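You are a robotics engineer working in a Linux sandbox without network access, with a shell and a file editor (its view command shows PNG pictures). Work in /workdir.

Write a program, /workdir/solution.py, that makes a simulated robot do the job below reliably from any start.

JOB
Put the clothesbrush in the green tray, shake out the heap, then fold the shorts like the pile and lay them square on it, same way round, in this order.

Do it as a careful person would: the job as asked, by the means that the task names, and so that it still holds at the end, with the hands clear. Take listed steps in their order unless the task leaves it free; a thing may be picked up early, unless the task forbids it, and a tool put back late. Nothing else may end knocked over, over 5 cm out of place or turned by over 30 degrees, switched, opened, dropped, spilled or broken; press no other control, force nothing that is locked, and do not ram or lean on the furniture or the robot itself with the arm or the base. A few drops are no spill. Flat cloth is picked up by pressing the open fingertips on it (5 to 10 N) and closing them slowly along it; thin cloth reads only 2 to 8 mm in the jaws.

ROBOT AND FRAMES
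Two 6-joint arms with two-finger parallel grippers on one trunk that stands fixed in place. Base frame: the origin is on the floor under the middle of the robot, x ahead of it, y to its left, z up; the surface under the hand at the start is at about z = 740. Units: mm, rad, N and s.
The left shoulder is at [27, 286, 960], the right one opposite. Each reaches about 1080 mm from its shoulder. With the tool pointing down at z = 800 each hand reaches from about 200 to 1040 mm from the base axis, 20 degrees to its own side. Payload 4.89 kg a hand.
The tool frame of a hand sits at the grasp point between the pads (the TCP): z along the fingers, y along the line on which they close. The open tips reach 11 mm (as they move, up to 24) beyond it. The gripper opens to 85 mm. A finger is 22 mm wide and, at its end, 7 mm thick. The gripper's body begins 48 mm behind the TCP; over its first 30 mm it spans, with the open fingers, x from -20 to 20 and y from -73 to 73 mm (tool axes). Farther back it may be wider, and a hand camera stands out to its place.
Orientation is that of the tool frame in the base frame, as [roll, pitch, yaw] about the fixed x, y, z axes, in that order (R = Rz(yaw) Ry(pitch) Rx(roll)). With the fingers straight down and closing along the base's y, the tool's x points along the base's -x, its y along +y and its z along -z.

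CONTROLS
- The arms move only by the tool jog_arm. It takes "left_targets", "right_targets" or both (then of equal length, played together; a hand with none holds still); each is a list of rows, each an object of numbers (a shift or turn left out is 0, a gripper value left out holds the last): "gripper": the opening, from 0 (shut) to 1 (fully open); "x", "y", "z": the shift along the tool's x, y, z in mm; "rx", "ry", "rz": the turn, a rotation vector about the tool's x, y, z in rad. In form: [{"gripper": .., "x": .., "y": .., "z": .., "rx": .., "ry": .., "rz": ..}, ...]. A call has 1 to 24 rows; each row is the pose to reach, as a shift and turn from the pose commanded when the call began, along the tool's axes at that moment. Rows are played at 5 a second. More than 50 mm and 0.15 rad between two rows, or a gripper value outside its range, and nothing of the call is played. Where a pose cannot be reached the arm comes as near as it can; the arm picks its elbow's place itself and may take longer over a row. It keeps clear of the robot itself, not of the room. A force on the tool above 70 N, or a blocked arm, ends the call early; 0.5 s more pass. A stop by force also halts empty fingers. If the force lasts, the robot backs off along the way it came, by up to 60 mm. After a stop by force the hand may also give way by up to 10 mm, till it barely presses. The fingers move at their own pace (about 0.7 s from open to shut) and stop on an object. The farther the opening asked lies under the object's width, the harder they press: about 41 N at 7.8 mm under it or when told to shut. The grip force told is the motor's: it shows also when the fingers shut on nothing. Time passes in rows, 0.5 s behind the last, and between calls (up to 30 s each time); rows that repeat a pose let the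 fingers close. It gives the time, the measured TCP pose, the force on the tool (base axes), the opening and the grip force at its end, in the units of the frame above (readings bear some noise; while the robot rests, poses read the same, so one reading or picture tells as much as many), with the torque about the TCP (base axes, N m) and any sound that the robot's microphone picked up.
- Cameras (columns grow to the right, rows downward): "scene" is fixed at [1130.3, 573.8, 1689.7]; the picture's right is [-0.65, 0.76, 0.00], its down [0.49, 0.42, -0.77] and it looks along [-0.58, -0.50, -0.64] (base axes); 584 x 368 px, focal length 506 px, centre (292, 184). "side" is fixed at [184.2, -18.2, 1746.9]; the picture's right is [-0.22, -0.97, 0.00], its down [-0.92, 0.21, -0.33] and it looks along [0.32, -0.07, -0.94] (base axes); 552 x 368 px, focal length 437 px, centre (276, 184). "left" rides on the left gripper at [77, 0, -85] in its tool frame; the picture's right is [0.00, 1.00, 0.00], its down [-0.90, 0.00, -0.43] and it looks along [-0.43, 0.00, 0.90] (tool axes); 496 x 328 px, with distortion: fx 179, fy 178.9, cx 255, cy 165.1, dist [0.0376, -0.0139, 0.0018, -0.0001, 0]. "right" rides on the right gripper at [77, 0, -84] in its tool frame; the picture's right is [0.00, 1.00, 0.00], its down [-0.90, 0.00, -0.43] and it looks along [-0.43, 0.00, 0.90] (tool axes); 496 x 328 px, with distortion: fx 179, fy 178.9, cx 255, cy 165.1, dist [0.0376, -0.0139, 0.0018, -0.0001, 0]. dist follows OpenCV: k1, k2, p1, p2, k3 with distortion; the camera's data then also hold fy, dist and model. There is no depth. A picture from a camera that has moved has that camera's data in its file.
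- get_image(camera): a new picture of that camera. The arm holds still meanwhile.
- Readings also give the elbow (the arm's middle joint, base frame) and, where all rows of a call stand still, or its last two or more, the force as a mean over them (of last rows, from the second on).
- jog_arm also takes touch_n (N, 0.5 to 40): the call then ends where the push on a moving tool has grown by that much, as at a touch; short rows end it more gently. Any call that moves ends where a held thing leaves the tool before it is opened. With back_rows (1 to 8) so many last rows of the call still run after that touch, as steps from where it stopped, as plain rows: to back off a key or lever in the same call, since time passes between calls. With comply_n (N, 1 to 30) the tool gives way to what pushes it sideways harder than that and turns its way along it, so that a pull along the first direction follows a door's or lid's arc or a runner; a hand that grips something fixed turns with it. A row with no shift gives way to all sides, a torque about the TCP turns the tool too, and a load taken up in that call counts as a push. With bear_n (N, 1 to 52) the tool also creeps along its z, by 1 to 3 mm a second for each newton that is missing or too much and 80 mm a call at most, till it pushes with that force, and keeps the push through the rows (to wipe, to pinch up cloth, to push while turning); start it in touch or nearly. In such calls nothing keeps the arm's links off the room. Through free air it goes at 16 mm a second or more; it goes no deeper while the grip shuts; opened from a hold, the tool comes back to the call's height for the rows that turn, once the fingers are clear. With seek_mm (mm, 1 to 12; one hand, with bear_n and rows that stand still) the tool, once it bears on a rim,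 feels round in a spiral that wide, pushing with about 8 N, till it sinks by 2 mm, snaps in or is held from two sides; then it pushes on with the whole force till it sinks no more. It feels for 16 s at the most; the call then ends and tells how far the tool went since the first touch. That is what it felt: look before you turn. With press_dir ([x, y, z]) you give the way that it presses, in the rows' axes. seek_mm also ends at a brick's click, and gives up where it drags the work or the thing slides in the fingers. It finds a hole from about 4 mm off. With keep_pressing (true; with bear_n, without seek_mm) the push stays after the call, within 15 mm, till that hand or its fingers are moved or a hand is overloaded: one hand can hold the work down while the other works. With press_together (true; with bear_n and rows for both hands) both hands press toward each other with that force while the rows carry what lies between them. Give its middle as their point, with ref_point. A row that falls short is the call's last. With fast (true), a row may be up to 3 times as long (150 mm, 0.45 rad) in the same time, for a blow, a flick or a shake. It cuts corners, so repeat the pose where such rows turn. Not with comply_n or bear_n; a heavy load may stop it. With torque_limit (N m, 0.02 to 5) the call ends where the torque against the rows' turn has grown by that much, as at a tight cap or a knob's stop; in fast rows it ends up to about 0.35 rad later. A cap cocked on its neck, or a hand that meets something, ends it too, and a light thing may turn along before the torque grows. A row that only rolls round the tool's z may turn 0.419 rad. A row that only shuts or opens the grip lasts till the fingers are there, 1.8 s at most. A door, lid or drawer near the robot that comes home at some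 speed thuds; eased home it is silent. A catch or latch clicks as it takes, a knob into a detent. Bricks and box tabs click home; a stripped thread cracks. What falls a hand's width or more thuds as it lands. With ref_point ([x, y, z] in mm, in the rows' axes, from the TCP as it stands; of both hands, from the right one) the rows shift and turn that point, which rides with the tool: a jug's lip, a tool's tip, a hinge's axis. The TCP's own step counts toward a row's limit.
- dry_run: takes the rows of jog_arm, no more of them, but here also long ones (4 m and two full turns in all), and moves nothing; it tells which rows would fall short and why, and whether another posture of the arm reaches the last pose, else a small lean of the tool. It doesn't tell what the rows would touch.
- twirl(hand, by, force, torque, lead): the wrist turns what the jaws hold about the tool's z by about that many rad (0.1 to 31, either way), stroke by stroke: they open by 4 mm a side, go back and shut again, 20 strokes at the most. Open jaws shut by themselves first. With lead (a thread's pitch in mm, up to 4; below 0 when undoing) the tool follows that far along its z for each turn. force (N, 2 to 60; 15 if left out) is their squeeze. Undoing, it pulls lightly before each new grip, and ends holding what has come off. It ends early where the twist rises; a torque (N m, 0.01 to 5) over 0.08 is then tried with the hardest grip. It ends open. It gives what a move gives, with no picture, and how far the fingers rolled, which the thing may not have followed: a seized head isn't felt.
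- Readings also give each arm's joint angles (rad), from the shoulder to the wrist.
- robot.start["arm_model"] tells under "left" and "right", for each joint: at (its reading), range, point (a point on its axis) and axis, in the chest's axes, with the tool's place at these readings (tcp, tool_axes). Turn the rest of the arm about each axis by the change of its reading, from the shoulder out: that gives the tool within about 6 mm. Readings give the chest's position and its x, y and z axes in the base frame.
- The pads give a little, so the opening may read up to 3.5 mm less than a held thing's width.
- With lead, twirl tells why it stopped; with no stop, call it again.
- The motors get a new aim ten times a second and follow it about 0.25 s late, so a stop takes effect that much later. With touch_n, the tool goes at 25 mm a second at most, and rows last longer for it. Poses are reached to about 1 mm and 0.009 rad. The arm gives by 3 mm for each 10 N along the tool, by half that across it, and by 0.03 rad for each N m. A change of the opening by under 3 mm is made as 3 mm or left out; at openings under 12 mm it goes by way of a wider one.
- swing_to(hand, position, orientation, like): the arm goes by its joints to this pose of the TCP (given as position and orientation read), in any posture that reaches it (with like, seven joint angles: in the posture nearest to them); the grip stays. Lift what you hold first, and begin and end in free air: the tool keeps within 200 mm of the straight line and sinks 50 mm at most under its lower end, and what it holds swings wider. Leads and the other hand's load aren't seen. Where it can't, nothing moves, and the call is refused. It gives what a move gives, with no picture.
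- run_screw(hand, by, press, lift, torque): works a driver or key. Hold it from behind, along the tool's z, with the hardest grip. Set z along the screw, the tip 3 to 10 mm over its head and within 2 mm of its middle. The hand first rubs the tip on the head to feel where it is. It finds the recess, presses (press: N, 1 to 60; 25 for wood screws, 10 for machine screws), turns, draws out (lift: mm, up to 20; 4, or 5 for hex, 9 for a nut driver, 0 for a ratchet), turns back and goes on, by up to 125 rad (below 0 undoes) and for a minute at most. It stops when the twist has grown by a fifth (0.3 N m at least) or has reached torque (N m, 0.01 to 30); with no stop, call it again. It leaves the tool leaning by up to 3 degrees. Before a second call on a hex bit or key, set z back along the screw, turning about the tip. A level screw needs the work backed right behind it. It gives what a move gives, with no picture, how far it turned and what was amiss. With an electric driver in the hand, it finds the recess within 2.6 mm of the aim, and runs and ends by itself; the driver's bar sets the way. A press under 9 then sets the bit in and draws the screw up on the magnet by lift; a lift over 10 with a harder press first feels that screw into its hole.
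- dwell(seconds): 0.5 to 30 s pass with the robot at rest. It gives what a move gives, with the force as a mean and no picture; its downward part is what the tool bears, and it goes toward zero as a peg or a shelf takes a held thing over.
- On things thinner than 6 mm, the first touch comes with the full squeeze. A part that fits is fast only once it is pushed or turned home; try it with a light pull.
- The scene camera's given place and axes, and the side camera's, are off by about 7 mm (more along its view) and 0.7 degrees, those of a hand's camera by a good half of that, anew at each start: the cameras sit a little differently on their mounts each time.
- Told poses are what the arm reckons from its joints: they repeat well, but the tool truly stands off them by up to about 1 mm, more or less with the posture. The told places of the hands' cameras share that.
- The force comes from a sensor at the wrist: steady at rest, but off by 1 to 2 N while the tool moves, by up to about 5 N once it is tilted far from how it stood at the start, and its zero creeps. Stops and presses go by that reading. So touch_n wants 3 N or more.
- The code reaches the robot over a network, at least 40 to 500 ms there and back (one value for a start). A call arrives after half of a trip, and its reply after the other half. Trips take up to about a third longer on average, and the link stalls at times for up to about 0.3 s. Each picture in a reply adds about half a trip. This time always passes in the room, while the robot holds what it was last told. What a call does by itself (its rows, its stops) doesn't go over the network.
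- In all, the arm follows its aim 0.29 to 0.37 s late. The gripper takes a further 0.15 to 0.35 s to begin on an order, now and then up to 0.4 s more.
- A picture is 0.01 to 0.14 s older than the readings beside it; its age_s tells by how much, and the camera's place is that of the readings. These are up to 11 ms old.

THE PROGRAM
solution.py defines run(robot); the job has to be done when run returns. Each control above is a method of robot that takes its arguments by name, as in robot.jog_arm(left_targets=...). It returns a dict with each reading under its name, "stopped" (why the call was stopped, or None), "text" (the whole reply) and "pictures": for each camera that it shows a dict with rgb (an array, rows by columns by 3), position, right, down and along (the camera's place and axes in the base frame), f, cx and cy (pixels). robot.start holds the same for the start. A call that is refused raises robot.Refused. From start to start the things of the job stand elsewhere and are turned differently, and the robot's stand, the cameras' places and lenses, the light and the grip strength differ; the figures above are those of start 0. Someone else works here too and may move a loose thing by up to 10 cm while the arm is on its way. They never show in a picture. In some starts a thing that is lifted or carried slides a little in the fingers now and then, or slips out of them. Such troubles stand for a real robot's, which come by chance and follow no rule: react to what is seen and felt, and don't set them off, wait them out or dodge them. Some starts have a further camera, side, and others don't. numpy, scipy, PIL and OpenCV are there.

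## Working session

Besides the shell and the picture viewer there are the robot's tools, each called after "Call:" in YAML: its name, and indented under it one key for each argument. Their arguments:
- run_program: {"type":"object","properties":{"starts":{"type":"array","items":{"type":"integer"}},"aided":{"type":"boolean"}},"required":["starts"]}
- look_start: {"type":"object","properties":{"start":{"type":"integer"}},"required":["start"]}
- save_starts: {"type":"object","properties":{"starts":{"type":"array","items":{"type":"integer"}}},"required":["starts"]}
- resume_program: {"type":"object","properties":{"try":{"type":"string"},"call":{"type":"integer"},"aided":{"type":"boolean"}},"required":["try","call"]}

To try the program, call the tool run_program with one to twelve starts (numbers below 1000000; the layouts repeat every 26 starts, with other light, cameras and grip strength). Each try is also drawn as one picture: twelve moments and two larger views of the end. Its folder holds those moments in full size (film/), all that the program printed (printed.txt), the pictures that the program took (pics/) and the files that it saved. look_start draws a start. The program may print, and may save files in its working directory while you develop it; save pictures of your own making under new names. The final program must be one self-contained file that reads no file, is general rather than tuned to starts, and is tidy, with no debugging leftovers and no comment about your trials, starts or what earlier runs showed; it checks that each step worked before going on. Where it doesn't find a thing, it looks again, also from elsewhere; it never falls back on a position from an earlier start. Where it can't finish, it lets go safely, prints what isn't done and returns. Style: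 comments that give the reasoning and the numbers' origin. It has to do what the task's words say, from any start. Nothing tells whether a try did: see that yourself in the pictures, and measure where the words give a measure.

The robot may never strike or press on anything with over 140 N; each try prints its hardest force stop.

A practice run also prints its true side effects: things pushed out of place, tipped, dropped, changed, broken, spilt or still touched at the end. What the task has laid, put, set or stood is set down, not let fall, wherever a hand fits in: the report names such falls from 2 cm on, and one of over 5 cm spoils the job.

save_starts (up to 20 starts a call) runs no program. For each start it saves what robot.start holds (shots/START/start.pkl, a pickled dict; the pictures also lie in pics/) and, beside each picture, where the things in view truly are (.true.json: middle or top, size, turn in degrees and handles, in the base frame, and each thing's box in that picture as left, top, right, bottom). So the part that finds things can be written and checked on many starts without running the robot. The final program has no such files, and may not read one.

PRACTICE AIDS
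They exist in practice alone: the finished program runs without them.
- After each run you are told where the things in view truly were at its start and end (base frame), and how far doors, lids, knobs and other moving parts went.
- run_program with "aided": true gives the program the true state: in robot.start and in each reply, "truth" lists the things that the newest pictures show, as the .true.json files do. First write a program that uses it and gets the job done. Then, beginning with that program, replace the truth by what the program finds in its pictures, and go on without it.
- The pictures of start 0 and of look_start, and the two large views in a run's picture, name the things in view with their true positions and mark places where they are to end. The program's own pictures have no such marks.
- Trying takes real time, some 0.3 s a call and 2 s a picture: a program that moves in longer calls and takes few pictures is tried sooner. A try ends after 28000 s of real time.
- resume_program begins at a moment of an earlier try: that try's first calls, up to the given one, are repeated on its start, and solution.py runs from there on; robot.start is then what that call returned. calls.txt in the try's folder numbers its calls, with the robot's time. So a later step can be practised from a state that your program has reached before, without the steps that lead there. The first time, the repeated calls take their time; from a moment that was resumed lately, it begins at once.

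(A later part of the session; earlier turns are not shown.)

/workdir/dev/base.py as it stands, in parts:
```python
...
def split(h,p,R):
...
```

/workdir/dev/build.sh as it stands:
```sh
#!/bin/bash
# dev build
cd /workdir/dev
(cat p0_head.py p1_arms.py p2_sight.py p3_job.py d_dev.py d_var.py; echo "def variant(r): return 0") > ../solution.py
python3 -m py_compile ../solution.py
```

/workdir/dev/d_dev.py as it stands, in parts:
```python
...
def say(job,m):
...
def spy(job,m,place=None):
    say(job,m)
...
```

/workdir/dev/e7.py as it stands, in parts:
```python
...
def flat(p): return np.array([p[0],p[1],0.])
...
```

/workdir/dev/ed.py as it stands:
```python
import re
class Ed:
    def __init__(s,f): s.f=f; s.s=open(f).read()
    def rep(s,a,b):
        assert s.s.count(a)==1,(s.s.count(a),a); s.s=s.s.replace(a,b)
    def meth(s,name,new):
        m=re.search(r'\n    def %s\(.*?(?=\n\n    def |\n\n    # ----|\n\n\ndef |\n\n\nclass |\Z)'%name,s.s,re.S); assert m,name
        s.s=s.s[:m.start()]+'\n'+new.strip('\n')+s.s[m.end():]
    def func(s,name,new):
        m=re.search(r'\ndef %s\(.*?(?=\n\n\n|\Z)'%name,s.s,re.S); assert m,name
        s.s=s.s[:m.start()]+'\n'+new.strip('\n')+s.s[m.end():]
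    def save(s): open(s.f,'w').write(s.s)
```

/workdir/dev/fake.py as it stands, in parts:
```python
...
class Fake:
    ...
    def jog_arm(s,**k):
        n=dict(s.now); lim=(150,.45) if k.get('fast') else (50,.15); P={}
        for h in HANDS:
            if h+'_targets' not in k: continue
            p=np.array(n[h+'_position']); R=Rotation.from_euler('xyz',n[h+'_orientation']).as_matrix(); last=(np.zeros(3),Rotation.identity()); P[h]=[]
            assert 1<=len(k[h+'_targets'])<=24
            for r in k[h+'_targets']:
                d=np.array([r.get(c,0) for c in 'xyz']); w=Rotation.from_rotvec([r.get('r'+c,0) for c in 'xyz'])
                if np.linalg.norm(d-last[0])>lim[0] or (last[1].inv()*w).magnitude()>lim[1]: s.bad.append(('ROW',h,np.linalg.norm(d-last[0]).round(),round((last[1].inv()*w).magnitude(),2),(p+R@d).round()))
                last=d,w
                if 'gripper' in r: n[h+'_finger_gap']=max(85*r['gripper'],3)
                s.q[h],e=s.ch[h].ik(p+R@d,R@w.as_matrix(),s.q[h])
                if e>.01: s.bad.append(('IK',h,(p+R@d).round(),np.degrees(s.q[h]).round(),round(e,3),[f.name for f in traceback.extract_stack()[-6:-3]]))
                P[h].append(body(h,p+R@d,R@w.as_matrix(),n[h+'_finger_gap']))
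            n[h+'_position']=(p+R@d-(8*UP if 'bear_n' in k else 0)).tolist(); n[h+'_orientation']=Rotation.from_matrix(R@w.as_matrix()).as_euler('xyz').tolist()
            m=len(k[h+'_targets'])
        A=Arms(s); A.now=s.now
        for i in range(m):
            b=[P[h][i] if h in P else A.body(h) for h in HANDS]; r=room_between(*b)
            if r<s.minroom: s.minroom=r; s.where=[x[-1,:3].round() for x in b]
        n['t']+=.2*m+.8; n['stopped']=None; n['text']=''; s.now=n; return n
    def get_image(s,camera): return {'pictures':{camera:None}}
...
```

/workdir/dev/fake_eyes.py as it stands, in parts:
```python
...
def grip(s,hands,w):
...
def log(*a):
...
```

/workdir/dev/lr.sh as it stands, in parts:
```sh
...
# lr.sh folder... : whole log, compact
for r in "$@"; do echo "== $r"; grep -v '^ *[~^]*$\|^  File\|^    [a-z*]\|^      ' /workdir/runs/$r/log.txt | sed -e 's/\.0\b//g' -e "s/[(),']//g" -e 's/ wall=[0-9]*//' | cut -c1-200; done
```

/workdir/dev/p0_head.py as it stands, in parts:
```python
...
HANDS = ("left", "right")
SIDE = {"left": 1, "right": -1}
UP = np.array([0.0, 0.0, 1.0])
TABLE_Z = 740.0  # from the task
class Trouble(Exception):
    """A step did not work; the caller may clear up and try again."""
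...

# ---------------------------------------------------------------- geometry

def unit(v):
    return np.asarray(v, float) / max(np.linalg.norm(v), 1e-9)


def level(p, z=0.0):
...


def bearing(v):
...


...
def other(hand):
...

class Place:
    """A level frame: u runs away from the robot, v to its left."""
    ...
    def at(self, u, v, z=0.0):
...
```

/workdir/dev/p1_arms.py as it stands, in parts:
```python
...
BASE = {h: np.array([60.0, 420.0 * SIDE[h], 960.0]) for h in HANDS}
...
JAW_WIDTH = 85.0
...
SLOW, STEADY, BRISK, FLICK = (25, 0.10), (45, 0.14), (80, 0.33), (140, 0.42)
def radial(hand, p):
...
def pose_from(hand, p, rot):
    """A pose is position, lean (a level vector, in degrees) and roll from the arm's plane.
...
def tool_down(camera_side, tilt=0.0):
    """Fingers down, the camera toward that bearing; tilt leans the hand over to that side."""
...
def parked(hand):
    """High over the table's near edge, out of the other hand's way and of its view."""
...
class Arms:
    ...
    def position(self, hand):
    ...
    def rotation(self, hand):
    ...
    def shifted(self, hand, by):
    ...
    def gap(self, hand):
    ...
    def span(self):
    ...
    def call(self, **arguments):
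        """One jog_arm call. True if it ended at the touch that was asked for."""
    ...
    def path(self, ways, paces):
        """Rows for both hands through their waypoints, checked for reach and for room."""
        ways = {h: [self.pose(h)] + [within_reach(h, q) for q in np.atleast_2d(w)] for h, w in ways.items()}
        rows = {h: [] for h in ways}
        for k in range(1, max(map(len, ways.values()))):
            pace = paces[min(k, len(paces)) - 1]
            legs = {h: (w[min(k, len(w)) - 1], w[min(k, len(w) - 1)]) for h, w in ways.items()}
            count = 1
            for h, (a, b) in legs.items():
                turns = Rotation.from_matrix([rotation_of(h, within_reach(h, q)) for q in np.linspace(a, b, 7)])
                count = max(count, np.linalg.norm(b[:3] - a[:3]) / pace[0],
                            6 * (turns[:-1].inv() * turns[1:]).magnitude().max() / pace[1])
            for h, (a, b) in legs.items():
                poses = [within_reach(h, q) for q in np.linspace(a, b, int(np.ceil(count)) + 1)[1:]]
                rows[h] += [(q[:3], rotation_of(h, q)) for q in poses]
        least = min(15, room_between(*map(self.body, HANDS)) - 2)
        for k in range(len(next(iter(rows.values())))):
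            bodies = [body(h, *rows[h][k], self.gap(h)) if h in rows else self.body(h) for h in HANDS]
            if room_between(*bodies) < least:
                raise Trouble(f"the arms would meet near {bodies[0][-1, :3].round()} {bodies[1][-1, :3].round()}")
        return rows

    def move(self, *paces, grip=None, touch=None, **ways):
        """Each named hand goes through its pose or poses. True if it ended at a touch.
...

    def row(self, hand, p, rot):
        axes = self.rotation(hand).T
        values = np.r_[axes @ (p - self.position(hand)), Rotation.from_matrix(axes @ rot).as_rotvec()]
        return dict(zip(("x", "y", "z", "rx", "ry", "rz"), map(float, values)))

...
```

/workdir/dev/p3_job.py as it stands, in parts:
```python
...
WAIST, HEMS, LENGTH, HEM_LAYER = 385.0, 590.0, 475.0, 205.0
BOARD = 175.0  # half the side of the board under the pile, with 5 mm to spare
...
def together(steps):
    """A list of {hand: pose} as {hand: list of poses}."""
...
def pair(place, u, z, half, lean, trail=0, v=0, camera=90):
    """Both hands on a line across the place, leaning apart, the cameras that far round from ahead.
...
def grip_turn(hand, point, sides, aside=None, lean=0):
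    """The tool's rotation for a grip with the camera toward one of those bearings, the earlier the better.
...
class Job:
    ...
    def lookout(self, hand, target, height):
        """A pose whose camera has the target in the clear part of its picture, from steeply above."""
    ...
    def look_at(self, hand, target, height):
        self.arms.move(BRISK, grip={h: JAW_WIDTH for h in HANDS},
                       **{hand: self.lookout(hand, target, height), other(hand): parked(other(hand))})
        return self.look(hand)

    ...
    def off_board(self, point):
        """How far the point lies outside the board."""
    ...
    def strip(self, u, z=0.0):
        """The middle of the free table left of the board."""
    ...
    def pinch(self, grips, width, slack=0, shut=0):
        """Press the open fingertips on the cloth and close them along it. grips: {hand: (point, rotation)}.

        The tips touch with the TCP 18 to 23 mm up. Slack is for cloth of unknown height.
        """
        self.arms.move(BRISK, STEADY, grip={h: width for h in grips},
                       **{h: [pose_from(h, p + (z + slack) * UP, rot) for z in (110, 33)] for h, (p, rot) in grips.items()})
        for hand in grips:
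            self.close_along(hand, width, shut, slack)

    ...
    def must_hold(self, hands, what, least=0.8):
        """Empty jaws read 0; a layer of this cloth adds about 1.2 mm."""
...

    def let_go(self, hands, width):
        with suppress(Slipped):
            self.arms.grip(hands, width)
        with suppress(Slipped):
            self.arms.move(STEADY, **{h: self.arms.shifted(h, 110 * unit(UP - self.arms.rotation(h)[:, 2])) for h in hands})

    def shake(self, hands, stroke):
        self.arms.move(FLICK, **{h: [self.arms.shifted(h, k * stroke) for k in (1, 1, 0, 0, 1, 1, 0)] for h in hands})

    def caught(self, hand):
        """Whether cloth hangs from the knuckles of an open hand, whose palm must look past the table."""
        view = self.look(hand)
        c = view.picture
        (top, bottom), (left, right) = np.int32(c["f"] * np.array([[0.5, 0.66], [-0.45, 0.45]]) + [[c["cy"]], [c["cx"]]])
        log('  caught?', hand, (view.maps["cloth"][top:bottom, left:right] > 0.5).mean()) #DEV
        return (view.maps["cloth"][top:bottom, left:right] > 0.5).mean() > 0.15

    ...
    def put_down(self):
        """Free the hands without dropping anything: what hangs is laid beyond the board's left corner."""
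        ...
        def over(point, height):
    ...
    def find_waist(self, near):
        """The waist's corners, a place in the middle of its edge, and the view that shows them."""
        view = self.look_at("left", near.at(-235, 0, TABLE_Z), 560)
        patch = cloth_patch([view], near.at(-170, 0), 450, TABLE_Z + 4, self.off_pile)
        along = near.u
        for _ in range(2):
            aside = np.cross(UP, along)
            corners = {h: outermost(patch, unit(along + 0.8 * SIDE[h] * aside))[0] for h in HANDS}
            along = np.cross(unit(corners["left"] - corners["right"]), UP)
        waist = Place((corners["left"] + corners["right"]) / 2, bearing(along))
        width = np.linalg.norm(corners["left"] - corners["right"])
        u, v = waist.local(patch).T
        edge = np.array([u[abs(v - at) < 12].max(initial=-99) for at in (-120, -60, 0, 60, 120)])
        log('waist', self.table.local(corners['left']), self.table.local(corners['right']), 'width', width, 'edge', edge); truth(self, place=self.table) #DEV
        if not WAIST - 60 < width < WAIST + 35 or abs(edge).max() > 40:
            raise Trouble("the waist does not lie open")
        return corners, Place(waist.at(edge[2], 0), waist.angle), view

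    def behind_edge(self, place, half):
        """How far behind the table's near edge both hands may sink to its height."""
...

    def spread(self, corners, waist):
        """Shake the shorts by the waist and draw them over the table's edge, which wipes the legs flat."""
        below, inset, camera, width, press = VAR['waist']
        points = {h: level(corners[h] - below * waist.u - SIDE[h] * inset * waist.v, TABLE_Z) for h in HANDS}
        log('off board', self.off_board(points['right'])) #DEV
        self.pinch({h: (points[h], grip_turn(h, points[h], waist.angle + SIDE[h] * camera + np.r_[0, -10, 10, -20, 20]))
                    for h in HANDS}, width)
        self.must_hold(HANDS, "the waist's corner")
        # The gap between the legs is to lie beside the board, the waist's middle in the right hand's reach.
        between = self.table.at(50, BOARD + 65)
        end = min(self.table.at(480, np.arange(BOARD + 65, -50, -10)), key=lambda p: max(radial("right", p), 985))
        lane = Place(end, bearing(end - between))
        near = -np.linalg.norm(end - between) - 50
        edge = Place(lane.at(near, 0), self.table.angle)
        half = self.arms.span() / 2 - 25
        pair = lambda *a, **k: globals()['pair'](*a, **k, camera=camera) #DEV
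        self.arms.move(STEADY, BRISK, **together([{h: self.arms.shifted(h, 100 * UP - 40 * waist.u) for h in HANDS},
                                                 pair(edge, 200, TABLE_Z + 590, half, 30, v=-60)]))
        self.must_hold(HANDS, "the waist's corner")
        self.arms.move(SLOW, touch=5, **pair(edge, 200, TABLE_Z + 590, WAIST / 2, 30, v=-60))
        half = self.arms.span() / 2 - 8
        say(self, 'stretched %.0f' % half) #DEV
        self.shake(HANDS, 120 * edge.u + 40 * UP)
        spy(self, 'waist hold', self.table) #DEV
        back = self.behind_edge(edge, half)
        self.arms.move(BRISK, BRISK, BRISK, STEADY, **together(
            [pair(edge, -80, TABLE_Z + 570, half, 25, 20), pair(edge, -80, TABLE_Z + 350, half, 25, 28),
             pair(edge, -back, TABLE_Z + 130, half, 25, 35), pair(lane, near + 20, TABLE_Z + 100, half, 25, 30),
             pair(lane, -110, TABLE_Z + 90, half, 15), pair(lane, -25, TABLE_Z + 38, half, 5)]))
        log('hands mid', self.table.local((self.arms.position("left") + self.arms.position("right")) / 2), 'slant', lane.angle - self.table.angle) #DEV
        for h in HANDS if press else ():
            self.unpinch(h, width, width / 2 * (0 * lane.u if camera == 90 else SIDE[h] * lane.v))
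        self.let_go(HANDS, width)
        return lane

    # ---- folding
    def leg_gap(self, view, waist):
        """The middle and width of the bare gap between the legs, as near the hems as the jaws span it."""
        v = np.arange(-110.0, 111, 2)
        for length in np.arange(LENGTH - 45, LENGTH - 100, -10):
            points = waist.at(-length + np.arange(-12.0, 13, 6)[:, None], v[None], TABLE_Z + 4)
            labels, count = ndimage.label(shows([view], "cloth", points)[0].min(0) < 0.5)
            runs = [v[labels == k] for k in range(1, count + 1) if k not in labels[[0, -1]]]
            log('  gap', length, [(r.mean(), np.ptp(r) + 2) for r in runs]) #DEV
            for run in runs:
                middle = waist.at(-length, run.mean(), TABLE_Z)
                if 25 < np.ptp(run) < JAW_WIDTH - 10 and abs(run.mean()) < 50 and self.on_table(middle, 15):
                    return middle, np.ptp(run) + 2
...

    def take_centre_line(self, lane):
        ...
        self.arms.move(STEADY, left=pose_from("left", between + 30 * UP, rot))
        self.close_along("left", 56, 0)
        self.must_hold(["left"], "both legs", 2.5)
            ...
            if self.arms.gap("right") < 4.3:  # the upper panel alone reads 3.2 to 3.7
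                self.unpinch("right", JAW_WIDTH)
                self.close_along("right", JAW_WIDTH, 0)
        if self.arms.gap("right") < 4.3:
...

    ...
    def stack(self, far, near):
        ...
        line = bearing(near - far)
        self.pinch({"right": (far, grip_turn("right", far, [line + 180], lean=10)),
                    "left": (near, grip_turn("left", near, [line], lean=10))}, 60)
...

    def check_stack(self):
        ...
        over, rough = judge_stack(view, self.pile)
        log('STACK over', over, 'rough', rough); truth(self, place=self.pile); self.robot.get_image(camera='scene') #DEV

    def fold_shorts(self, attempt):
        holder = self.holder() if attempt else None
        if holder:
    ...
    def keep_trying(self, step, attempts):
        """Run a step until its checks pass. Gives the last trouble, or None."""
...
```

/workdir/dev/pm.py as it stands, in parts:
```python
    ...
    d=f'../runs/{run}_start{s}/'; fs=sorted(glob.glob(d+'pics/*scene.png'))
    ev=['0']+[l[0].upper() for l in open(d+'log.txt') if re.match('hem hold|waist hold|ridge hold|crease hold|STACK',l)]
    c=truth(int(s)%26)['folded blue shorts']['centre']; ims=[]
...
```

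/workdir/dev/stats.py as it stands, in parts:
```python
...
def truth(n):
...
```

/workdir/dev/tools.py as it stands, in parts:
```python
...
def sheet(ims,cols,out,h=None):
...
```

```bash
cd /workdir/dev; python3 - <<'E'
from ed import *
e=Ed('p3_job.py')
e.rep('''        log('  caught?', hand, (view.maps["cloth"][top:bottom, left:right] > 0.5).mean()) #DEV
        return (view.maps["cloth"][top:bottom, left:right] > 0.5).mean() > 0.15''','''        return (view.maps["hanging"][top:bottom, left:right] > 0.45).mean() > 0.2''')
e.meth('pinch','''
    def pinch(self, grips, width, slack=0, shut=0, shifts=None):
        """Press the open fingertips on the cloth and close them along it. grips: {hand: (point, rotation)}.

        The tips touch with the TCP 18 to 23 mm up. Slack is for cloth of unknown height.
        """
        self.arms.move(BRISK, STEADY, grip={h: width for h in grips},
                       **{h: [pose_from(h, p + (z + slack) * UP, rot) for z in (110, 33)] for h, (p, rot) in grips.items()})
        for hand in grips:
            with suppress(Slipped):  # a fold that collapses between the closing jaws is told as a loss
                self.stroke(hand, width, shut, 10, 4 + slack // 4, shifts[hand] if shifts else 0 * UP)
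            if self.arms.gap(hand) > shut + 15:
                self.arms.grip([hand], shut)
            say(self, 'pinched ' + hand) #DEV
''')
e.meth('close_along','''
    def stroke(self, hand, first, last, force, still=4, shift=0 * UP):
        """Change the opening while the fingertips bear on the cloth; the still rows let them creep down first."""
        axes = self.arms.rotation(hand).T
        rows = [dict(zip(("x", "y", "z", "gripper"), map(float, (*(k * axes @ shift), (first + k * (last - first)) / JAW_WIDTH))))
                for k in [0] * still + [0.2, 0.4, 0.6, 0.8, 1]]
        self.arms.call(**{hand + "_targets": rows}, bear_n=force, press_dir=[float(c) for c in -axes[:, 2]])

    def close_along(self, hand, width, shut=0, **how):
        """10 N drags the lower layers along too."""
        try:
            self.stroke(hand, width, shut, 10, **how)
        except Slipped:  # a fold that collapses between the closing jaws is told as a loss
            self.arms.grip([hand], shut)
        say(self, 'pinched ' + hand) #DEV
''')
e.rep('''            with suppress(Slipped):  # a fold that collapses between the closing jaws is told as a loss
                self.stroke(hand, width, shut, 10, 4 + slack // 4, shifts[hand] if shifts else 0 * UP)
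            if self.arms.gap(hand) > shut + 15:
                self.arms.grip([hand], shut)
            say(self, 'pinched ' + hand) #DEV
''','''            self.close_along(hand, width, shut, still=4 + slack // 4, shift=shifts[hand] if shifts else 0 * UP)
''')
e.meth('unpinch','''
    def unpinch(self, hand):
        """Open the fingers while they press on the cloth, which spreads the pinched pleat again."""
        with suppress(Slipped):
            self.stroke(hand, 0, JAW_WIDTH, 5, still=1)
''')
e.rep('''                self.unpinch("right", JAW_WIDTH)
                self.close_along("right", JAW_WIDTH, 0)''','''                self.unpinch("right")
                self.close_along("right", JAW_WIDTH)''')
e.rep('self.unpinch("right", JAW_WIDTH)','self.unpinch("right")')
e.rep('self.close_along("left", 56, 0)','self.close_along("left", 56)')
e.meth('spread','''
    def spread(self, corners, waist):
        """Shake the shorts by the waist and draw them over the table's edge, which wipes the legs flat.

        At each corner the inner finger stays where it lands, 34 mm in, and the outer one sweeps the
        side seam against it. That pleat runs down the leg, so it leaves the waistband straight.
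        """
        points = {h: level(corners[h] - 15 * waist.u - SIDE[h] * 9 * waist.v, TABLE_Z) for h in HANDS}
        log('off board', self.off_board(points['right'])) #DEV
        self.pinch({h: (points[h], grip_turn(h, points[h], waist.angle + np.r_[180, 170, 190, 160, 200])) for h in HANDS},
                   50, shifts={h: -SIDE[h] * 25 * waist.v for h in HANDS})
        self.must_hold(HANDS, "the waist's corner", 2)
        # The gap between the legs is to lie beside the board, the waist's middle in the right hand's reach.
        between = self.table.at(50, BOARD + 65)
        end = min(self.table.at(480, np.arange(BOARD + 65, -50, -10)), key=lambda p: max(radial("right", p), 985))
        lane = Place(end, bearing(end - between))
        near = -np.linalg.norm(end - between) - 50
        edge = Place(lane.at(near, 0), self.table.angle)
        half = min(self.arms.span() / 2 - 8, 150)
        self.arms.move(STEADY, BRISK, **together([{h: self.arms.shifted(h, 100 * UP - 40 * waist.u) for h in HANDS},
                                                 pair(edge, 200, TABLE_Z + 590, half, 25, v=-60, camera=180)]))
        self.arms.move(SLOW, touch=4, **pair(edge, 200, TABLE_Z + 590, 168, 25, v=-60, camera=180))
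        half = self.arms.span() / 2 - 4
        say(self, 'stretched %.0f' % half) #DEV
        self.shake(HANDS, 120 * edge.u + 40 * UP)
        self.must_hold(HANDS, "the waist's corner")
        spy(self, 'waist hold', self.table) #DEV
        way = [(edge, -80, 570, 25, 20), (edge, -80, 350, 25, 28), (edge, -self.behind_edge(edge, half), 130, 25, 35),
               (lane, near + 20, 100, 25, 30), (lane, -110, 90, 15, 0), (lane, -15, 40, 5, 0)]
        self.arms.move(BRISK, BRISK, BRISK, STEADY, **together(
            [pair(place, u, TABLE_Z + z, half, lean, trail, camera=180) for place, u, z, lean, trail in way]))
        say(self, 'dragged') #DEV
        self.let_go(HANDS, 50)
        return lane
''')
e.rep('WAIST - 60 < width < WAIST + 35','WAIST - 85 < width < WAIST + 35')
e.rep('25 < np.ptp(run)','14 < np.ptp(run)')
e.rep('''self.robot.get_image(camera='scene') #DEV
''','''self.robot.get_image(camera='scene') #DEV
        if over.max() > 13:
            raise Trouble("the shorts do not lie square on the pile")
''')
e.save()
E
cat > d_var.py <<'E'
def variants(k): return {}
def script(job):
    try:
        why = job.keep_trying(job.tidy_brush, 4)
        if why is None: why = job.keep_trying(job.fold_shorts, VAR.get('attempts', 2))
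        say(job, 'END %s' % why)
        if why: job.put_down()
    except Exception:
        import traceback
        log(traceback.format_exc())
E
./build.sh;  python3 fake.py 2>&1 | sed 's/array//g' | cut -c1-260
```

```text
   ('TROUBLE inner', Trouble('the back of the waist was not gripped')) ['take_centre_line']
   ('TROUBLE inner', Trouble('the back of the waist was not gripped')) ['take_centre_line']
   ('TROUBLE inner', Trouble('the back of the waist was not gripped')) ['take_centre_line']
   ('TROUBLE the back of the waist was not gripped', 't=261 wall=6') ['fold_shorts', 'take_centre_line']
   ('TROUBLE inner', Trouble('the back of the waist was not gripped')) ['take_centre_line']
   ('TROUBLE inner', Trouble('the back of the waist was not gripped')) ['take_centre_line']
   ('TROUBLE inner', Trouble('the back of the waist was not gripped')) ['take_centre_line']
   ('TROUBLE the back of the waist was not gripped', 't=493 wall=10') ['fold_shorts', 'take_centre_line']
0 t=508 room=76 [([ 725.,   -7., 1663.]), ([ 528.,   63., 1355.])] [] 
   ('TROUBLE inner', Trouble('the back of the waist was not gripped')) ['take_centre_line']
   ('TROUBLE inner', Trouble('the back of the waist was not gripped')) ['take_centre_line']
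   ('TROUBLE inner', Trouble('the back of the waist was not gripped')) ['take_centre_line']
   ('TROUBLE the back of the waist was not gripped', 't=262 wall=17') ['fold_shorts', 'take_centre_line']
   ('TROUBLE inner', Trouble('the back of the waist was not gripped')) ['take_centre_line']
   ('TROUBLE inner', Trouble('the back of the waist was not gripped')) ['take_centre_line']
   ('TROUBLE inner', Trouble('the back of the waist was not gripped')) ['take_centre_line']
   ('TROUBLE the back of the waist was not gripped', 't=496 wall=24') ['fold_shorts', 'take_centre_line']
1 t=511 room=129 [([ 725.,   -7., 1663.]), ([ 528.,   63., 1064.])] [] 
   ('TROUBLE inner', Trouble('the back of the waist was not gripped')) ['take_centre_line']
   ('TROUBLE inner', Trouble('the back of the waist was not gripped')) ['take_centre_line']
   ('TROUBLE inner', Trouble('the back of the waist was not gripped')) ['take_centre_line']
   ('TROUBLE the back of the waist was not gripped', 't=265 wall=33') ['fold_shorts', 'take_centre_line']
   ('TROUBLE inner', Trouble('the back of the waist was not gripped')) ['take_centre_line']
   ('TROUBLE inner', Trouble('the back of the waist was not gripped')) ['take_centre_line']
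   ('TROUBLE inner', Trouble('the back of the waist was not gripped')) ['take_centre_line']
   ('TROUBLE the back of the waist was not gripped', 't=499 wall=38') ['fold_shorts', 'take_centre_line']
2 t=515 room=84 [([526., 104., 910.]), ([799., -69., 868.])] [] 
   ('TROUBLE inner', Trouble('the back of the waist was not gripped')) ['take_centre_line']
   ('TROUBLE inner', Trouble('the back of the waist was not gripped')) ['take_centre_line']
   ('TROUBLE inner', Trouble('the back of the waist was not gripped')) ['take_centre_line']
   ('TROUBLE the back of the waist was not gripped', 't=263 wall=43') ['fold_shorts', 'take_centre_line']
   ('TROUBLE inner', Trouble('the back of the waist was not gripped')) ['take_centre_line']
   ('TROUBLE inner', Trouble('the back of the waist was not gripped')) ['take_centre_line']
   ('TROUBLE inner', Trouble('the back of the waist was not gripped')) ['take_centre_line']
   ('TROUBLE the back of the waist was not gripped', 't=496 wall=49') ['fold_shorts', 'take_centre_line']
3 t=512 room=91 [([ 725.,   -7., 1663.]), ([ 528.,   63., 1336.])] [] 
   ('TROUBLE inner', Trouble('the back of the waist was not gripped')) ['take_centre_line']
   ('TROUBLE inner', Trouble('the back of the waist was not gripped')) ['take_centre_line']
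   ('TROUBLE inner', Trouble('the back of the waist was not gripped')) ['take_centre_line']
   ('TROUBLE the back of the waist was not gripped', 't=262 wall=54') ['fold_shorts', 'take_centre_line']
   ('TROUBLE inner', Trouble('the back of the waist was not gripped')) ['take_centre_line']
   ('TROUBLE inner', Trouble('the back of the waist was not gripped')) ['take_centre_line']
   ('TROUBLE inner', Trouble('the back of the waist was not gripped')) ['take_centre_line']
   ('TROUBLE the back of the waist was not gripped', 't=495 wall=60') ['fold_shorts', 'take_centre_line']
4 t=510 room=80 [([399.,  78., 864.]), ([799., -15., 827.])] [] 
   ('TROUBLE inner', Trouble('the back of the waist was not gripped')) ['take_centre_line']
   ('TROUBLE inner', Trouble('the back of the waist was not gripped')) ['take_centre_line']
   ('TROUBLE inner', Trouble('the back of the waist was not gripped')) ['take_centre_line']
   ('TROUBLE the back of the waist was not gripped', 't=264 wall=67') ['fold_shorts', 'take_centre_line']
   ('TROUBLE inner', Trouble('the back of the waist was not gripped')) ['take_centre_line']
   ('TROUBLE inner', Trouble('the back of the waist was not gripped')) ['take_centre_line']
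   ('TROUBLE inner', Trouble('the back of the waist was not gripped')) ['take_centre_line']
   ('TROUBLE the back of the waist was not gripped', 't=498 wall=71') ['fold_shorts', 'take_centre_line']
5 t=514 room=88 [([ 725.,   -7., 1663.]), ([ 528.,   63., 1168.])] [] 
   ('TROUBLE inner', Trouble('the back of the waist was not gripped')) ['take_centre_line']
   ('TROUBLE inner', Trouble('the back of the waist was not gripped')) ['take_centre_line']
   ('TROUBLE inner', Trouble('the back of the waist was not gripped')) ['take_centre_line']
   ('TROUBLE the back of the waist was not gripped', 't=268 wall=78') ['fold_shorts', 'take_centre_line']
   ('TROUBLE inner', Trouble('the back of the waist was not gripped')) ['take_centre_line']
   ('TROUBLE inner', Trouble('the back of the waist was not gripped')) ['take_centre_line']
   ('TROUBLE inner', Trouble('the back of the waist was not gripped')) ['take_centre_line']
   ('TROUBLE the back of the waist was not gripped', 't=505 wall=83') ['fold_shorts', 'take_centre_line']
6 t=521 room=80 [([ 725.,   -7., 1663.]), ([ 528.,   63., 1350.])] [] 
   ('TROUBLE inner', Trouble('the back of the waist was not gripped')) ['take_centre_line']
   ('TROUBLE inner', Trouble('the back of the waist was not gripped')) ['take_centre_line']
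   ('TROUBLE inner', Trouble('the back of the waist was not gripped')) ['take_centre_line']
   ('TROUBLE the back of the waist was not gripped', 't=268 wall=89') ['fold_shorts', 'take_centre_line']
   ('TROUBLE inner', Trouble('the back of the waist was not gripped')) ['take_centre_line']
   ('TROUBLE inner', Trouble('the back of the waist was not gripped')) ['take_centre_line']
   ('TROUBLE inner', Trouble('the back of the waist was not gripped')) ['take_centre_line']
   ('TROUBLE the back of the waist was not gripped', 't=506 wall=93') ['fold_shorts', 'take_centre_line']
7 t=522 room=77 [([ 725.,   -7., 1663.]), ([ 528.,   63., 1251.])] [] 
   ('TROUBLE inner', Trouble('the back of the waist was not gripped')) ['take_centre_line']
   ('TROUBLE inner', Trouble('the back of the waist was not gripped')) ['take_centre_line']
   ('TROUBLE inner', Trouble('the back of the waist was not gripped')) ['take_centre_line']
   ('TROUBLE the back of the waist was not gripped', 't=266 wall=102') ['fold_shorts', 'take_centre_line']
   ('TROUBLE inner', Trouble('the back of the waist was not gripped')) ['take_centre_line']
   ('TROUBLE inner', Trouble('the back of the waist was not gripped')) ['take_centre_line']
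   ('TROUBLE inner', Trouble('the back of the waist was not gripped')) ['take_centre_line']
   ('TROUBLE the back of the waist was not gripped', 't=501 wall=108') ['fold_shorts', 'take_centre_line']
8 t=517 room=48 [([ 216.,  466., 1228.]), ([ 218.,  145., 1232.])] [] 
   ('TROUBLE inner', Trouble('the back of the waist was not gripped')) ['take_centre_line']
   ('TROUBLE inner', Trouble('the back of the waist was not gripped')) ['take_centre_line']
   ('TROUBLE inner', Trouble('the back of the waist was not gripped')) ['take_centre_line']
   ('TROUBLE the back of the waist was not gripped', 't=266 wall=116') ['fold_shorts', 'take_centre_line']
   ('TROUBLE inner', Trouble('the back of the waist was not gripped')) ['take_centre_line']
   ('TROUBLE inner', Trouble('the back of the waist was not gripped')) ['take_centre_line']
   ('TROUBLE inner', Trouble('the back of the waist was not gripped')) ['take_centre_line']
   ('TROUBLE the back of the waist was not gripped', 't=503 wall=121') ['fold_shorts', 'take_centre_line']
9 t=519 room=84 [([ 725.,   -7., 1663.]), ([ 528.,   63., 1179.])] [] 
   ('TROUBLE inner', Trouble('the back of the waist was not gripped')) ['take_centre_line']
   ('TROUBLE inner', Trouble('the back of the waist was not gripped')) ['take_centre_line']
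   ('TROUBLE inner', Trouble('the back of the waist was not gripped')) ['take_centre_line']
   ('TROUBLE the back of the waist was not gripped', 't=264 wall=128') ['fold_shorts', 'take_centre_line']
   ('TROUBLE inner', Trouble('the back of the waist was not gripped')) ['take_centre_line']
   ('TROUBLE inner', Trouble('the back of the waist was not gripped')) ['take_centre_line']
   ('TROUBLE inner', Trouble('the back of the waist was not gripped')) ['take_centre_line']
   ('TROUBLE the back of the waist was not gripped', 't=499 wall=133') ['fold_shorts', 'take_centre_line']
10 t=514 room=78 [([538.,  95., 933.]), ([758., -99., 890.])] [] 
   ('TROUBLE inner', Trouble('the back of the waist was not gripped')) ['take_centre_line']
   ('TROUBLE inner', Trouble('the back of the waist was not gripped')) ['take_centre_line']
   ('TROUBLE inner', Trouble('the back of the waist was not gripped')) ['take_centre_line']
   ('TROUBLE the back of the waist was not gripped', 't=262 wall=138') ['fold_shorts', 'take_centre_line']
   ('TROUBLE inner', Trouble('the back of the waist was not gripped')) ['take_centre_line']
   ('TROUBLE inner', Trouble('the back of the waist was not gripped')) ['take_centre_line']
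   ('TROUBLE inner', Trouble('the back of the waist was not gripped')) ['take_centre_line']
   ('TROUBLE the back of the waist was not gripped', 't=496 wall=143') ['fold_shorts', 'take_centre_line']
11 t=511 room=111 [([ 725.,   -7., 1663.]), ([ 528.,   63., 1107.])] [] 
   ('TROUBLE inner', Trouble('the back of the waist was not gripped')) ['take_centre_line']
   ('TROUBLE inner', Trouble('the back of the waist was not gripped')) ['take_centre_line']
   ('TROUBLE inner', Trouble('the back of the waist was not gripped')) ['take_centre_line']
   ('TROUBLE the back of the waist was not gripped', 't=263 wall=148') ['fold_shorts', 'take_centre_line']
   ('TROUBLE inner', Trouble('the back of the waist was not gripped')) ['take_centre_line']
   ('TROUBLE inner', Trouble('the back of the waist was not gripped')) ['take_centre_line']
   ('TROUBLE inner', Trouble('the back of the waist was not gripped')) ['take_centre_line']
   ('TROUBLE the back of the waist was not gripped', 't=495 wall=152') ['fold_shorts', 'take_centre_line']
12 t=511 room=82 [([ 725.,   -7., 1663.]), ([ 528.,   63., 1278.])] [] 
   ('TROUBLE inner', Trouble('the back of the waist was not gripped')) ['take_centre_line']
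   ('TROUBLE inner', Trouble('the back of the waist was not gripped')) ['take_centre_line']
   ('TROUBLE inner', Trouble('the back of the waist was not gripped')) ['take_centre_line']
   ('TROUBLE the back of the waist was not gripped', 't=263 wall=159') ['fold_shorts', 'take_centre_line']
   ('TROUBLE inner', Trouble('the back of the waist was not gripped')) ['take_centre_line']
   ('TROUBLE inner', Trouble('the back of the waist was not gripped')) ['take_centre_line']
   ('TROUBLE inner', Trouble('the back of the waist was not gripped')) ['take_centre_line']
   ('TROUBLE the back of the waist was not gripped', 't=497 wall=165') ['fold_shorts', 'take_centre_line']
13 t=512 room=78 [([ 725.,   -7., 1663.]), ([ 528.,   63., 1257.])] [] 
   ('TROUBLE inner', Trouble('the back of the waist was not gripped')) ['take_centre_line']
   ('TROUBLE inner', Trouble('the back of the waist was not gripped')) ['take_centre_line']
   ('TROUBLE inner', Trouble('the back of the waist was not gripped')) ['take_centre_line']
   ('TROUBLE the back of the waist was not gripped', 't=260 wall=171') ['fold_shorts', 'take_centre_line']
   ('TROUBLE inner', Trouble('the back of the waist was not gripped')) ['take_centre_line']
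   ('TROUBLE inner', Trouble('the back of the waist was not gripped')) ['take_centre_line']
   ('TROUBLE inner', Trouble('the back of the waist was not gripped')) ['take_centre_line']
   ('TROUBLE the back of the waist was not gripped', 't=492 wall=175') ['fold_shorts', 'take_centre_line']
14 t=507 room=95 [([349.,  90., 864.]), ([749.,  -3., 827.])] [] 
   ('TROUBLE inner', Trouble('the back of the waist was not gripped')) ['take_centre_line']
   ('TROUBLE inner', Trouble('the back of the waist was not gripped')) ['take_centre_line']
   ('TROUBLE inner', Trouble('the back of the waist was not gripped')) ['take_centre_line']
   ('TROUBLE the back of the waist was not gripped', 't=266 wall=181') ['fold_shorts', 'take_centre_line']
   ('TROUBLE inner', Trouble('the back of the waist was not gripped')) ['take_centre_line']
   ('TROUBLE inner', Trouble('the back of the waist was not gripped')) ['take_centre_line']
   ('TROUBLE inner', Trouble('the back of the waist was not gripped')) ['take_centre_line']
   ('TROUBLE the back of the waist was not gripped', 't=504 wall=185') ['fold_shorts', 'take_centre_line']
15 t=520 room=121 [([466., 241., 754.]), ([818.,  89., 825.])] [] 
   ('TROUBLE inner', Trouble('the back of the waist was not gripped')) ['take_centre_line']
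   ('TROUBLE inner', Trouble('the back of the waist was not gripped')) ['take_centre_line']
   ('TROUBLE inner', Trouble('the back of the waist was not gripped')) ['take_centre_line']
   ('TROUBLE the back of the waist was not gripped', 't=263 wall=190') ['fold_shorts', 'take_centre_line']
   ('TROUBLE inner', Trouble('the back of the waist was not gripped')) ['take_centre_line']
   ('TROUBLE inner', Trouble('the back of the waist was not gripped')) ['take_centre_line']
   ('TROUBLE inner', Trouble('the back of the waist was not gripped')) ['take_centre_line']
   ('TROUBLE the back of the waist was not gripped', 't=497 wall=194') ['fold_shorts', 'take_centre_line']
16 t=513 room=76 [([ 725.,   -7., 1663.]), ([ 528.,   63., 1239.])] [] 
   ('TROUBLE inner', Trouble('the back of the waist was not gripped')) ['take_centre_line']
   ('TROUBLE inner', Trouble('the back of the waist was not gripped')) ['take_centre_line']
   ('TROUBLE inner', Trouble('the back of the waist was not gripped')) ['take_centre_line']
   ('TROUBLE the back of the waist was not gripped', 't=266 wall=199') ['fold_shorts', 'take_centre_line']
   ('TROUBLE inner', Trouble('the back of the waist was not gripped')) ['take_centre_line']
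   ('TROUBLE inner', Trouble('the back of the waist was not gripped')) ['take_centre_line']
   ('TROUBLE inner', Trouble('the back of the waist was not gripped')) ['take_centre_line']
   ('TROUBLE the back of the waist was not gripped', 't=503 wall=202') ['fold_shorts', 'take_centre_line']
17 t=518 room=128 [([547., 213., 888.]), ([826., -25., 846.])] [] 
   ('TROUBLE inner', Trouble('the back of the waist was not gripped')) ['take_centre_line']
   ('TROUBLE the arms would meet near [435.  66. 907.] [707.  95. 864.]', 't=145 wall=206') ['fold_shorts', 'find_waist', 'look_at', 'move', 'path']
   ('TROUBLE the arms would meet near [ 442.   98. 1032.] [715.  96. 985.]', 't=147 wall=206') ['fold_shorts', 'holder', 'overlook', 'move', 'path']
['holder', 'let_go', 'move', 'path'] Trouble: the arms would meet near [ 416.   54. 1084.] [ 735.  174. 1042.]
18 t=148 room=21 [([416.,  54., 974.]), ([754., 179., 934.])] [] 
   ('TROUBLE inner', Trouble('the back of the waist was not gripped')) ['take_centre_line']
   ('TROUBLE inner', Trouble('the back of the waist was not gripped')) ['take_centre_line']
   ('TROUBLE inner', Trouble('the back of the waist was not gripped')) ['take_centre_line']
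   ('TROUBLE the back of the waist was not gripped', 't=261 wall=210') ['fold_shorts', 'take_centre_line']
   ('TROUBLE inner', Trouble('the back of the waist was not gripped')) ['take_centre_line']
   ('TROUBLE inner', Trouble('the back of the waist was not gripped')) ['take_centre_line']
   ('TROUBLE inner', Trouble('the back of the waist was not gripped')) ['take_centre_line']
   ('TROUBLE the back of the waist was not gripped', 't=493 wall=214') ['fold_shorts', 'take_centre_line']
19 t=509 room=114 [([349., 137., 864.]), ([749.,  44., 827.])] [] 
   ('TROUBLE inner', Trouble('the back of the waist was not gripped')) ['take_centre_line']
   ('TROUBLE inner', Trouble('the back of the waist was not gripped')) ['take_centre_line']
   ('TROUBLE inner', Trouble('the back of the waist was not gripped')) ['take_centre_line']
   ('TROUBLE the back of the waist was not gripped', 't=266 wall=219') ['fold_shorts', 'take_centre_line']
   ('TROUBLE inner', Trouble('the back of the waist was not gripped')) ['take_centre_line']
   ('TROUBLE inner', Trouble('the back of the waist was not gripped')) ['take_centre_line']
   ('TROUBLE inner', Trouble('the back of the waist was not gripped')) ['take_centre_line']
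   ('TROUBLE the back of the waist was not gripped', 't=502 wall=222') ['fold_shorts', 'take_centre_line']
20 t=518 room=73 [([ 725.,   -7., 1663.]), ([ 528.,   63., 1359.])] [] 
   ('TROUBLE inner', Trouble('the back of the waist was not gripped')) ['take_centre_line']
   ('TROUBLE inner', Trouble('the back of the waist was not gripped')) ['take_centre_line']
   ('TROUBLE inner', Trouble('the back of the waist was not gripped')) ['take_centre_line']
   ('TROUBLE the back of the waist was not gripped', 't=263 wall=227') ['fold_shorts', 'take_centre_line']
   ('TROUBLE inner', Trouble('the back of the waist was not gripped')) ['take_centre_line']
   ('TROUBLE inner', Trouble('the back of the waist was not gripped')) ['take_centre_line']
   ('TROUBLE inner', Trouble('the back of the waist was not gripped')) ['take_centre_line']
   ('TROUBLE the back of the waist was not gripped', 't=497 wall=231') ['fold_shorts', 'take_centre_line']
21 t=512 room=77 [([ 725.,   -7., 1663.]), ([ 528.,   63., 1217.])] [] 
   ('TROUBLE inner', Trouble('the back of the waist was not gripped')) ['take_centre_line']
   ('TROUBLE inner', Trouble('the back of the waist was not gripped')) ['take_centre_line']
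   ('TROUBLE inner', Trouble('the back of the waist was not gripped')) ['take_centre_line']
   ('TROUBLE the back of the waist was not gripped', 't=263 wall=236') ['fold_shorts', 'take_centre_line']
   ('TROUBLE inner', Trouble('the back of the waist was not gripped')) ['take_centre_line']
   ('TROUBLE inner', Trouble('the back of the waist was not gripped')) ['take_centre_line']
   ('TROUBLE inner', Trouble('the back of the waist was not gripped')) ['take_centre_line']
   ('TROUBLE the back of the waist was not gripped', 't=497 wall=240') ['fold_shorts', 'take_centre_line']
22 t=512 room=121 [([399., 167., 754.]), ([800.,  74., 717.])] [] 
   ('TROUBLE inner', Trouble('the back of the waist was not gripped')) ['take_centre_line']
   ('TROUBLE inner', Trouble('the back of the waist was not gripped')) ['take_centre_line']
   ('TROUBLE inner', Trouble('the back of the waist was not gripped')) ['take_centre_line']
   ('TROUBLE the back of the waist was not gripped', 't=265 wall=245') ['fold_shorts', 'take_centre_line']
   ('TROUBLE inner', Trouble('the back of the waist was not gripped')) ['take_centre_line']
   ('TROUBLE inner', Trouble('the back of the waist was not gripped')) ['take_centre_line']
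   ('TROUBLE inner', Trouble('the back of the waist was not gripped')) ['take_centre_line']
   ('TROUBLE the back of the waist was not gripped', 't=500 wall=249') ['fold_shorts', 'take_centre_line']
23 t=516 room=103 [([475., 177., 910.]), ([757.,   1., 868.])] [] 
   ('TROUBLE inner', Trouble('the back of the waist was not gripped')) ['take_centre_line']
   ('TROUBLE inner', Trouble('the back of the waist was not gripped')) ['take_centre_line']
   ('TROUBLE inner', Trouble('the back of the waist was not gripped')) ['take_centre_line']
   ('TROUBLE the back of the waist was not gripped', 't=260 wall=255') ['fold_shorts', 'take_centre_line']
   ('TROUBLE inner', Trouble('the back of the waist was not gripped')) ['take_centre_line']
   ('TROUBLE inner', Trouble('the back of the waist was not gripped')) ['take_centre_line']
   ('TROUBLE inner', Trouble('the back of the waist was not gripped')) ['take_centre_line']
   ('TROUBLE the back of the waist was not gripped', 't=491 wall=259') ['fold_shorts', 'take_centre_line']
24 t=506 room=83 [([ 725.,   -7., 1663.]), ([ 528.,   63., 1282.])] [] 
   ('TROUBLE inner', Trouble('the back of the waist was not gripped')) ['take_centre_line']
   ('TROUBLE inner', Trouble('the back of the waist was not gripped')) ['take_centre_line']
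   ('TROUBLE inner', Trouble('the back of the waist was not gripped')) ['take_centre_line']
   ('TROUBLE the back of the waist was not gripped', 't=263 wall=265') ['fold_shorts', 'take_centre_line']
   ('TROUBLE inner', Trouble('the back of the waist was not gripped')) ['take_centre_line']
   ('TROUBLE inner', Trouble('the back of the waist was not gripped')) ['take_centre_line']
   ('TROUBLE inner', Trouble('the back of the waist was not gripped')) ['take_centre_line']
   ('TROUBLE the back of the waist was not gripped', 't=497 wall=269') ['fold_shorts', 'take_centre_line']
25 t=512 room=86 [([ 725.,   -7., 1663.]), ([ 528.,   63., 1342.])] [] 
```

```bash
cd /workdir/dev; sed -i "s/max(85\*r\['gripper'\],3)/max(85*r['gripper'],5)/" fake.py; python3 - <<'E'
from ed import *
e=Ed('p0_head.py')
e.rep('''

# ---------------------------------------------------------------- geometry''','''

class Crowded(Trouble):
    """The arms would meet on a move; it was not begun."""


# ---------------------------------------------------------------- geometry''')
e.save()
e=Ed('p1_arms.py')
e.rep('raise Trouble(f"the arms would meet','raise Crowded(f"the arms would meet')
e.rep('''    def row(self, hand, p, rot):''','''    def travel(self, *paces, width=JAW_WIDTH, **ways):
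        """A move of empty hands. If they are in each other's way, they park and then go one by one."""
        try:
            self.move(*paces, grip={h: width for h in ways}, **ways)
        except Crowded:
            for hand in (*ways, *ways)[:2 * len(ways) - 1]:
                with suppress(Crowded):
                    self.move(BRISK, **{hand: parked(hand)})
            for hand in ways:
                self.move(*paces, grip={hand: width}, **{hand: ways[hand]})

    def row(self, hand, p, rot):''')
e.save()
e=Ed('p3_job.py')
e.rep('''        self.arms.move(BRISK, grip={h: JAW_WIDTH for h in HANDS},
                       **{hand: self.lookout(hand, target, height), other(hand): parked(other(hand))})''','''        self.arms.travel(BRISK, **{other(hand): parked(other(hand)), hand: self.lookout(hand, target, height)})''')
e.rep('''        self.arms.move(BRISK, grip={h: JAW_WIDTH for h in HANDS},
                       left=pose_from("left", np.array([560 + shift, 240, 1300.0]), tool_down(180, -6)),
                       right=''','''        self.arms.travel(BRISK, left=pose_from("left", np.array([560 + shift, 240, 1300.0]), tool_down(180, -6)),
                         right=''')
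e.rep('''        self.arms.move(BRISK, STEADY, grip={h: width for h in grips},
                       **{h: [pose''','''        self.arms.travel(BRISK, STEADY, width=width,
                         **{h: [pose''')
e.meth('let_go','''
    def let_go(self, hands, width):
        """Open, and draw the fingers out of the cloth: back along themselves and up."""
        with suppress(Slipped):
            self.arms.grip(hands, width)
        ways = {h: unit(UP - self.arms.rotation(h)[:, 2]) for h in hands}
        with suppress(Slipped):
            try:
                self.arms.move(STEADY, **{h: self.arms.shifted(h, 110 * ways[h]) for h in hands})
            except Crowded:
                self.arms.move(STEADY, **{h: self.arms.shifted(h, 60 * ways[h] + 60 * unit(level(BASE[h] - self.arms.position(h))))
                                          for h in hands})
''')
e.save()
E
./build.sh;  python3 fake.py 0 2 7 8 14 17 18 2>&1 | sed 's/array//g' | cut -c1-230 | head -14; python3 -c "
from stats import truth
for k,v in truth(18).items(): print(k,v.get('centre'),v.get('yaw'))"; python3 - <<'E'
import sys; sys.path.insert(0,'/workdir/dev')
from tools import *
sheet(sorted(glob.glob('/workdir/shots/18/pics/*.png'))[:4],4,'/workdir/v/a.png',h=230)
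E
```

```text
0 t=180 room=76 [([ 725.,   -8., 1664.]), ([ 528.,   63., 1355.])] [] 
2 t=183 room=98 [([ 725.,   -8., 1664.]), ([ 528.,   63., 1326.])] [] 
7 t=184 room=25 [([527., 271., 768.]), ([763., 230., 760.])] [] 
8 t=183 room=48 [([ 216.,  467., 1228.]), ([ 219.,  146., 1233.])] [] 
14 t=181 room=93 [([334.,  50., 876.]), ([764.,  37., 879.])] [] 
17 t=182 room=51 [([527., 233., 845.]), ([762., 165., 844.])] [] 
18 t=189 room=17 [([425.,  13., 766.]), ([795., 234., 769.])] [('IK', 'right', ([618., 201., 853.]), ([ 39.,  63.,  34.,  87.,  91., 175.]), np.float64(0.035), ['pinch', 'travel', 'move']), ('IK', 'right', ([618., 201., 814.]), ([
clothesbrush [836.0, 109.0, 757.0] 124.0
brush tray None 113.0
blue work shorts [531.0, 209.0, 773.0] None
folded blue shorts [695.0, -79.0, 773.0] 132.0
plywood board [695.0, -86.0, 744.0] 131.0
```

View /workdir/v/a.png

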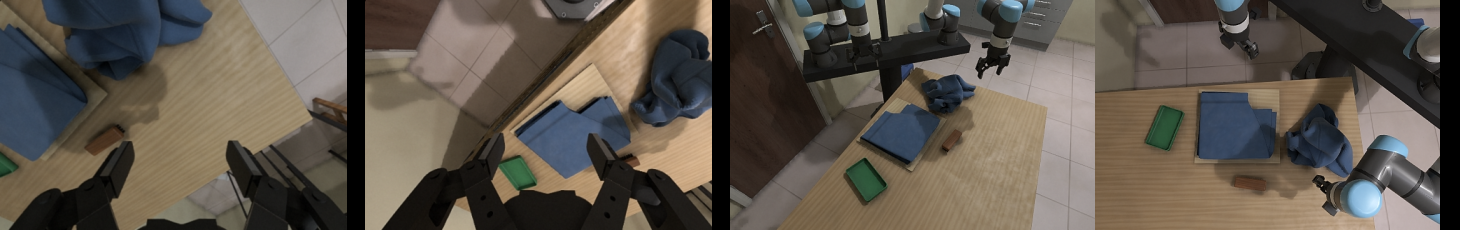

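```bash
cd /workdir/dev; sed -i 's/grip_turn("right", far, \[line + 180\], lean=10)/grip_turn("right", far, line + np.r_[180, 170, 160, 150], lean=10)/' p3_job.py; ./build.sh; python3 fake.py 18 15 2>&1 | sed 's/array//g' | cut -c1-330 | head; cat > ev.sh <<'E'
#!/bin/bash
# ev.sh RUN : compact event line per start
python3 - $1 <<'P'
import sys,re,glob
for d in sorted(glob.glob('/workdir/runs/%s_start*'%sys.argv[1]),key=lambda d:int(d.split('start')[-1])):
    o=d.split('start')[-1]+':'
    for l in open(d+'/log.txt'):
        g=re.findall(r'\], ([\d.]+)\)',l); t=re.search(r' t=(\d+)',l); t=t[1] if t else ''
        if l.startswith('took'): o+=' T'+g[l[5]=='r']
        elif l.startswith('pinched'): o+=' '+l[8]+g[l[8]=='r']
        elif l.startswith('span'): o+='/%.0f'%float(l.split()[1])
        elif l.startswith('stretched'): o+=' h'+l.split()[1]
        elif l.startswith('tight'): o+=' t'+l.split()[1]
        elif l.startswith('waist ['): o+=' w%.0f'%float(l.split('width')[1].split()[0])
        elif re.match('hem hold|waist hold|ridge hold|crease hold',l): o+=' '+l[0].upper()
        elif re.match('TROUBLE|END|STACK|Traceback',l): o+=' ['+re.sub(r' wall=.*|; the comm.* one|\.0\b','',l.strip()).replace('TROUBLE','!')[:90]+']'
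    print(o)
P
E
```

```text
18 t=183 room=17 [([425.,  13., 766.]), ([795., 234., 769.])] [] 
15 t=182 room=48 [([477., 293., 768.]), ([712., 252., 760.])] [] 
```

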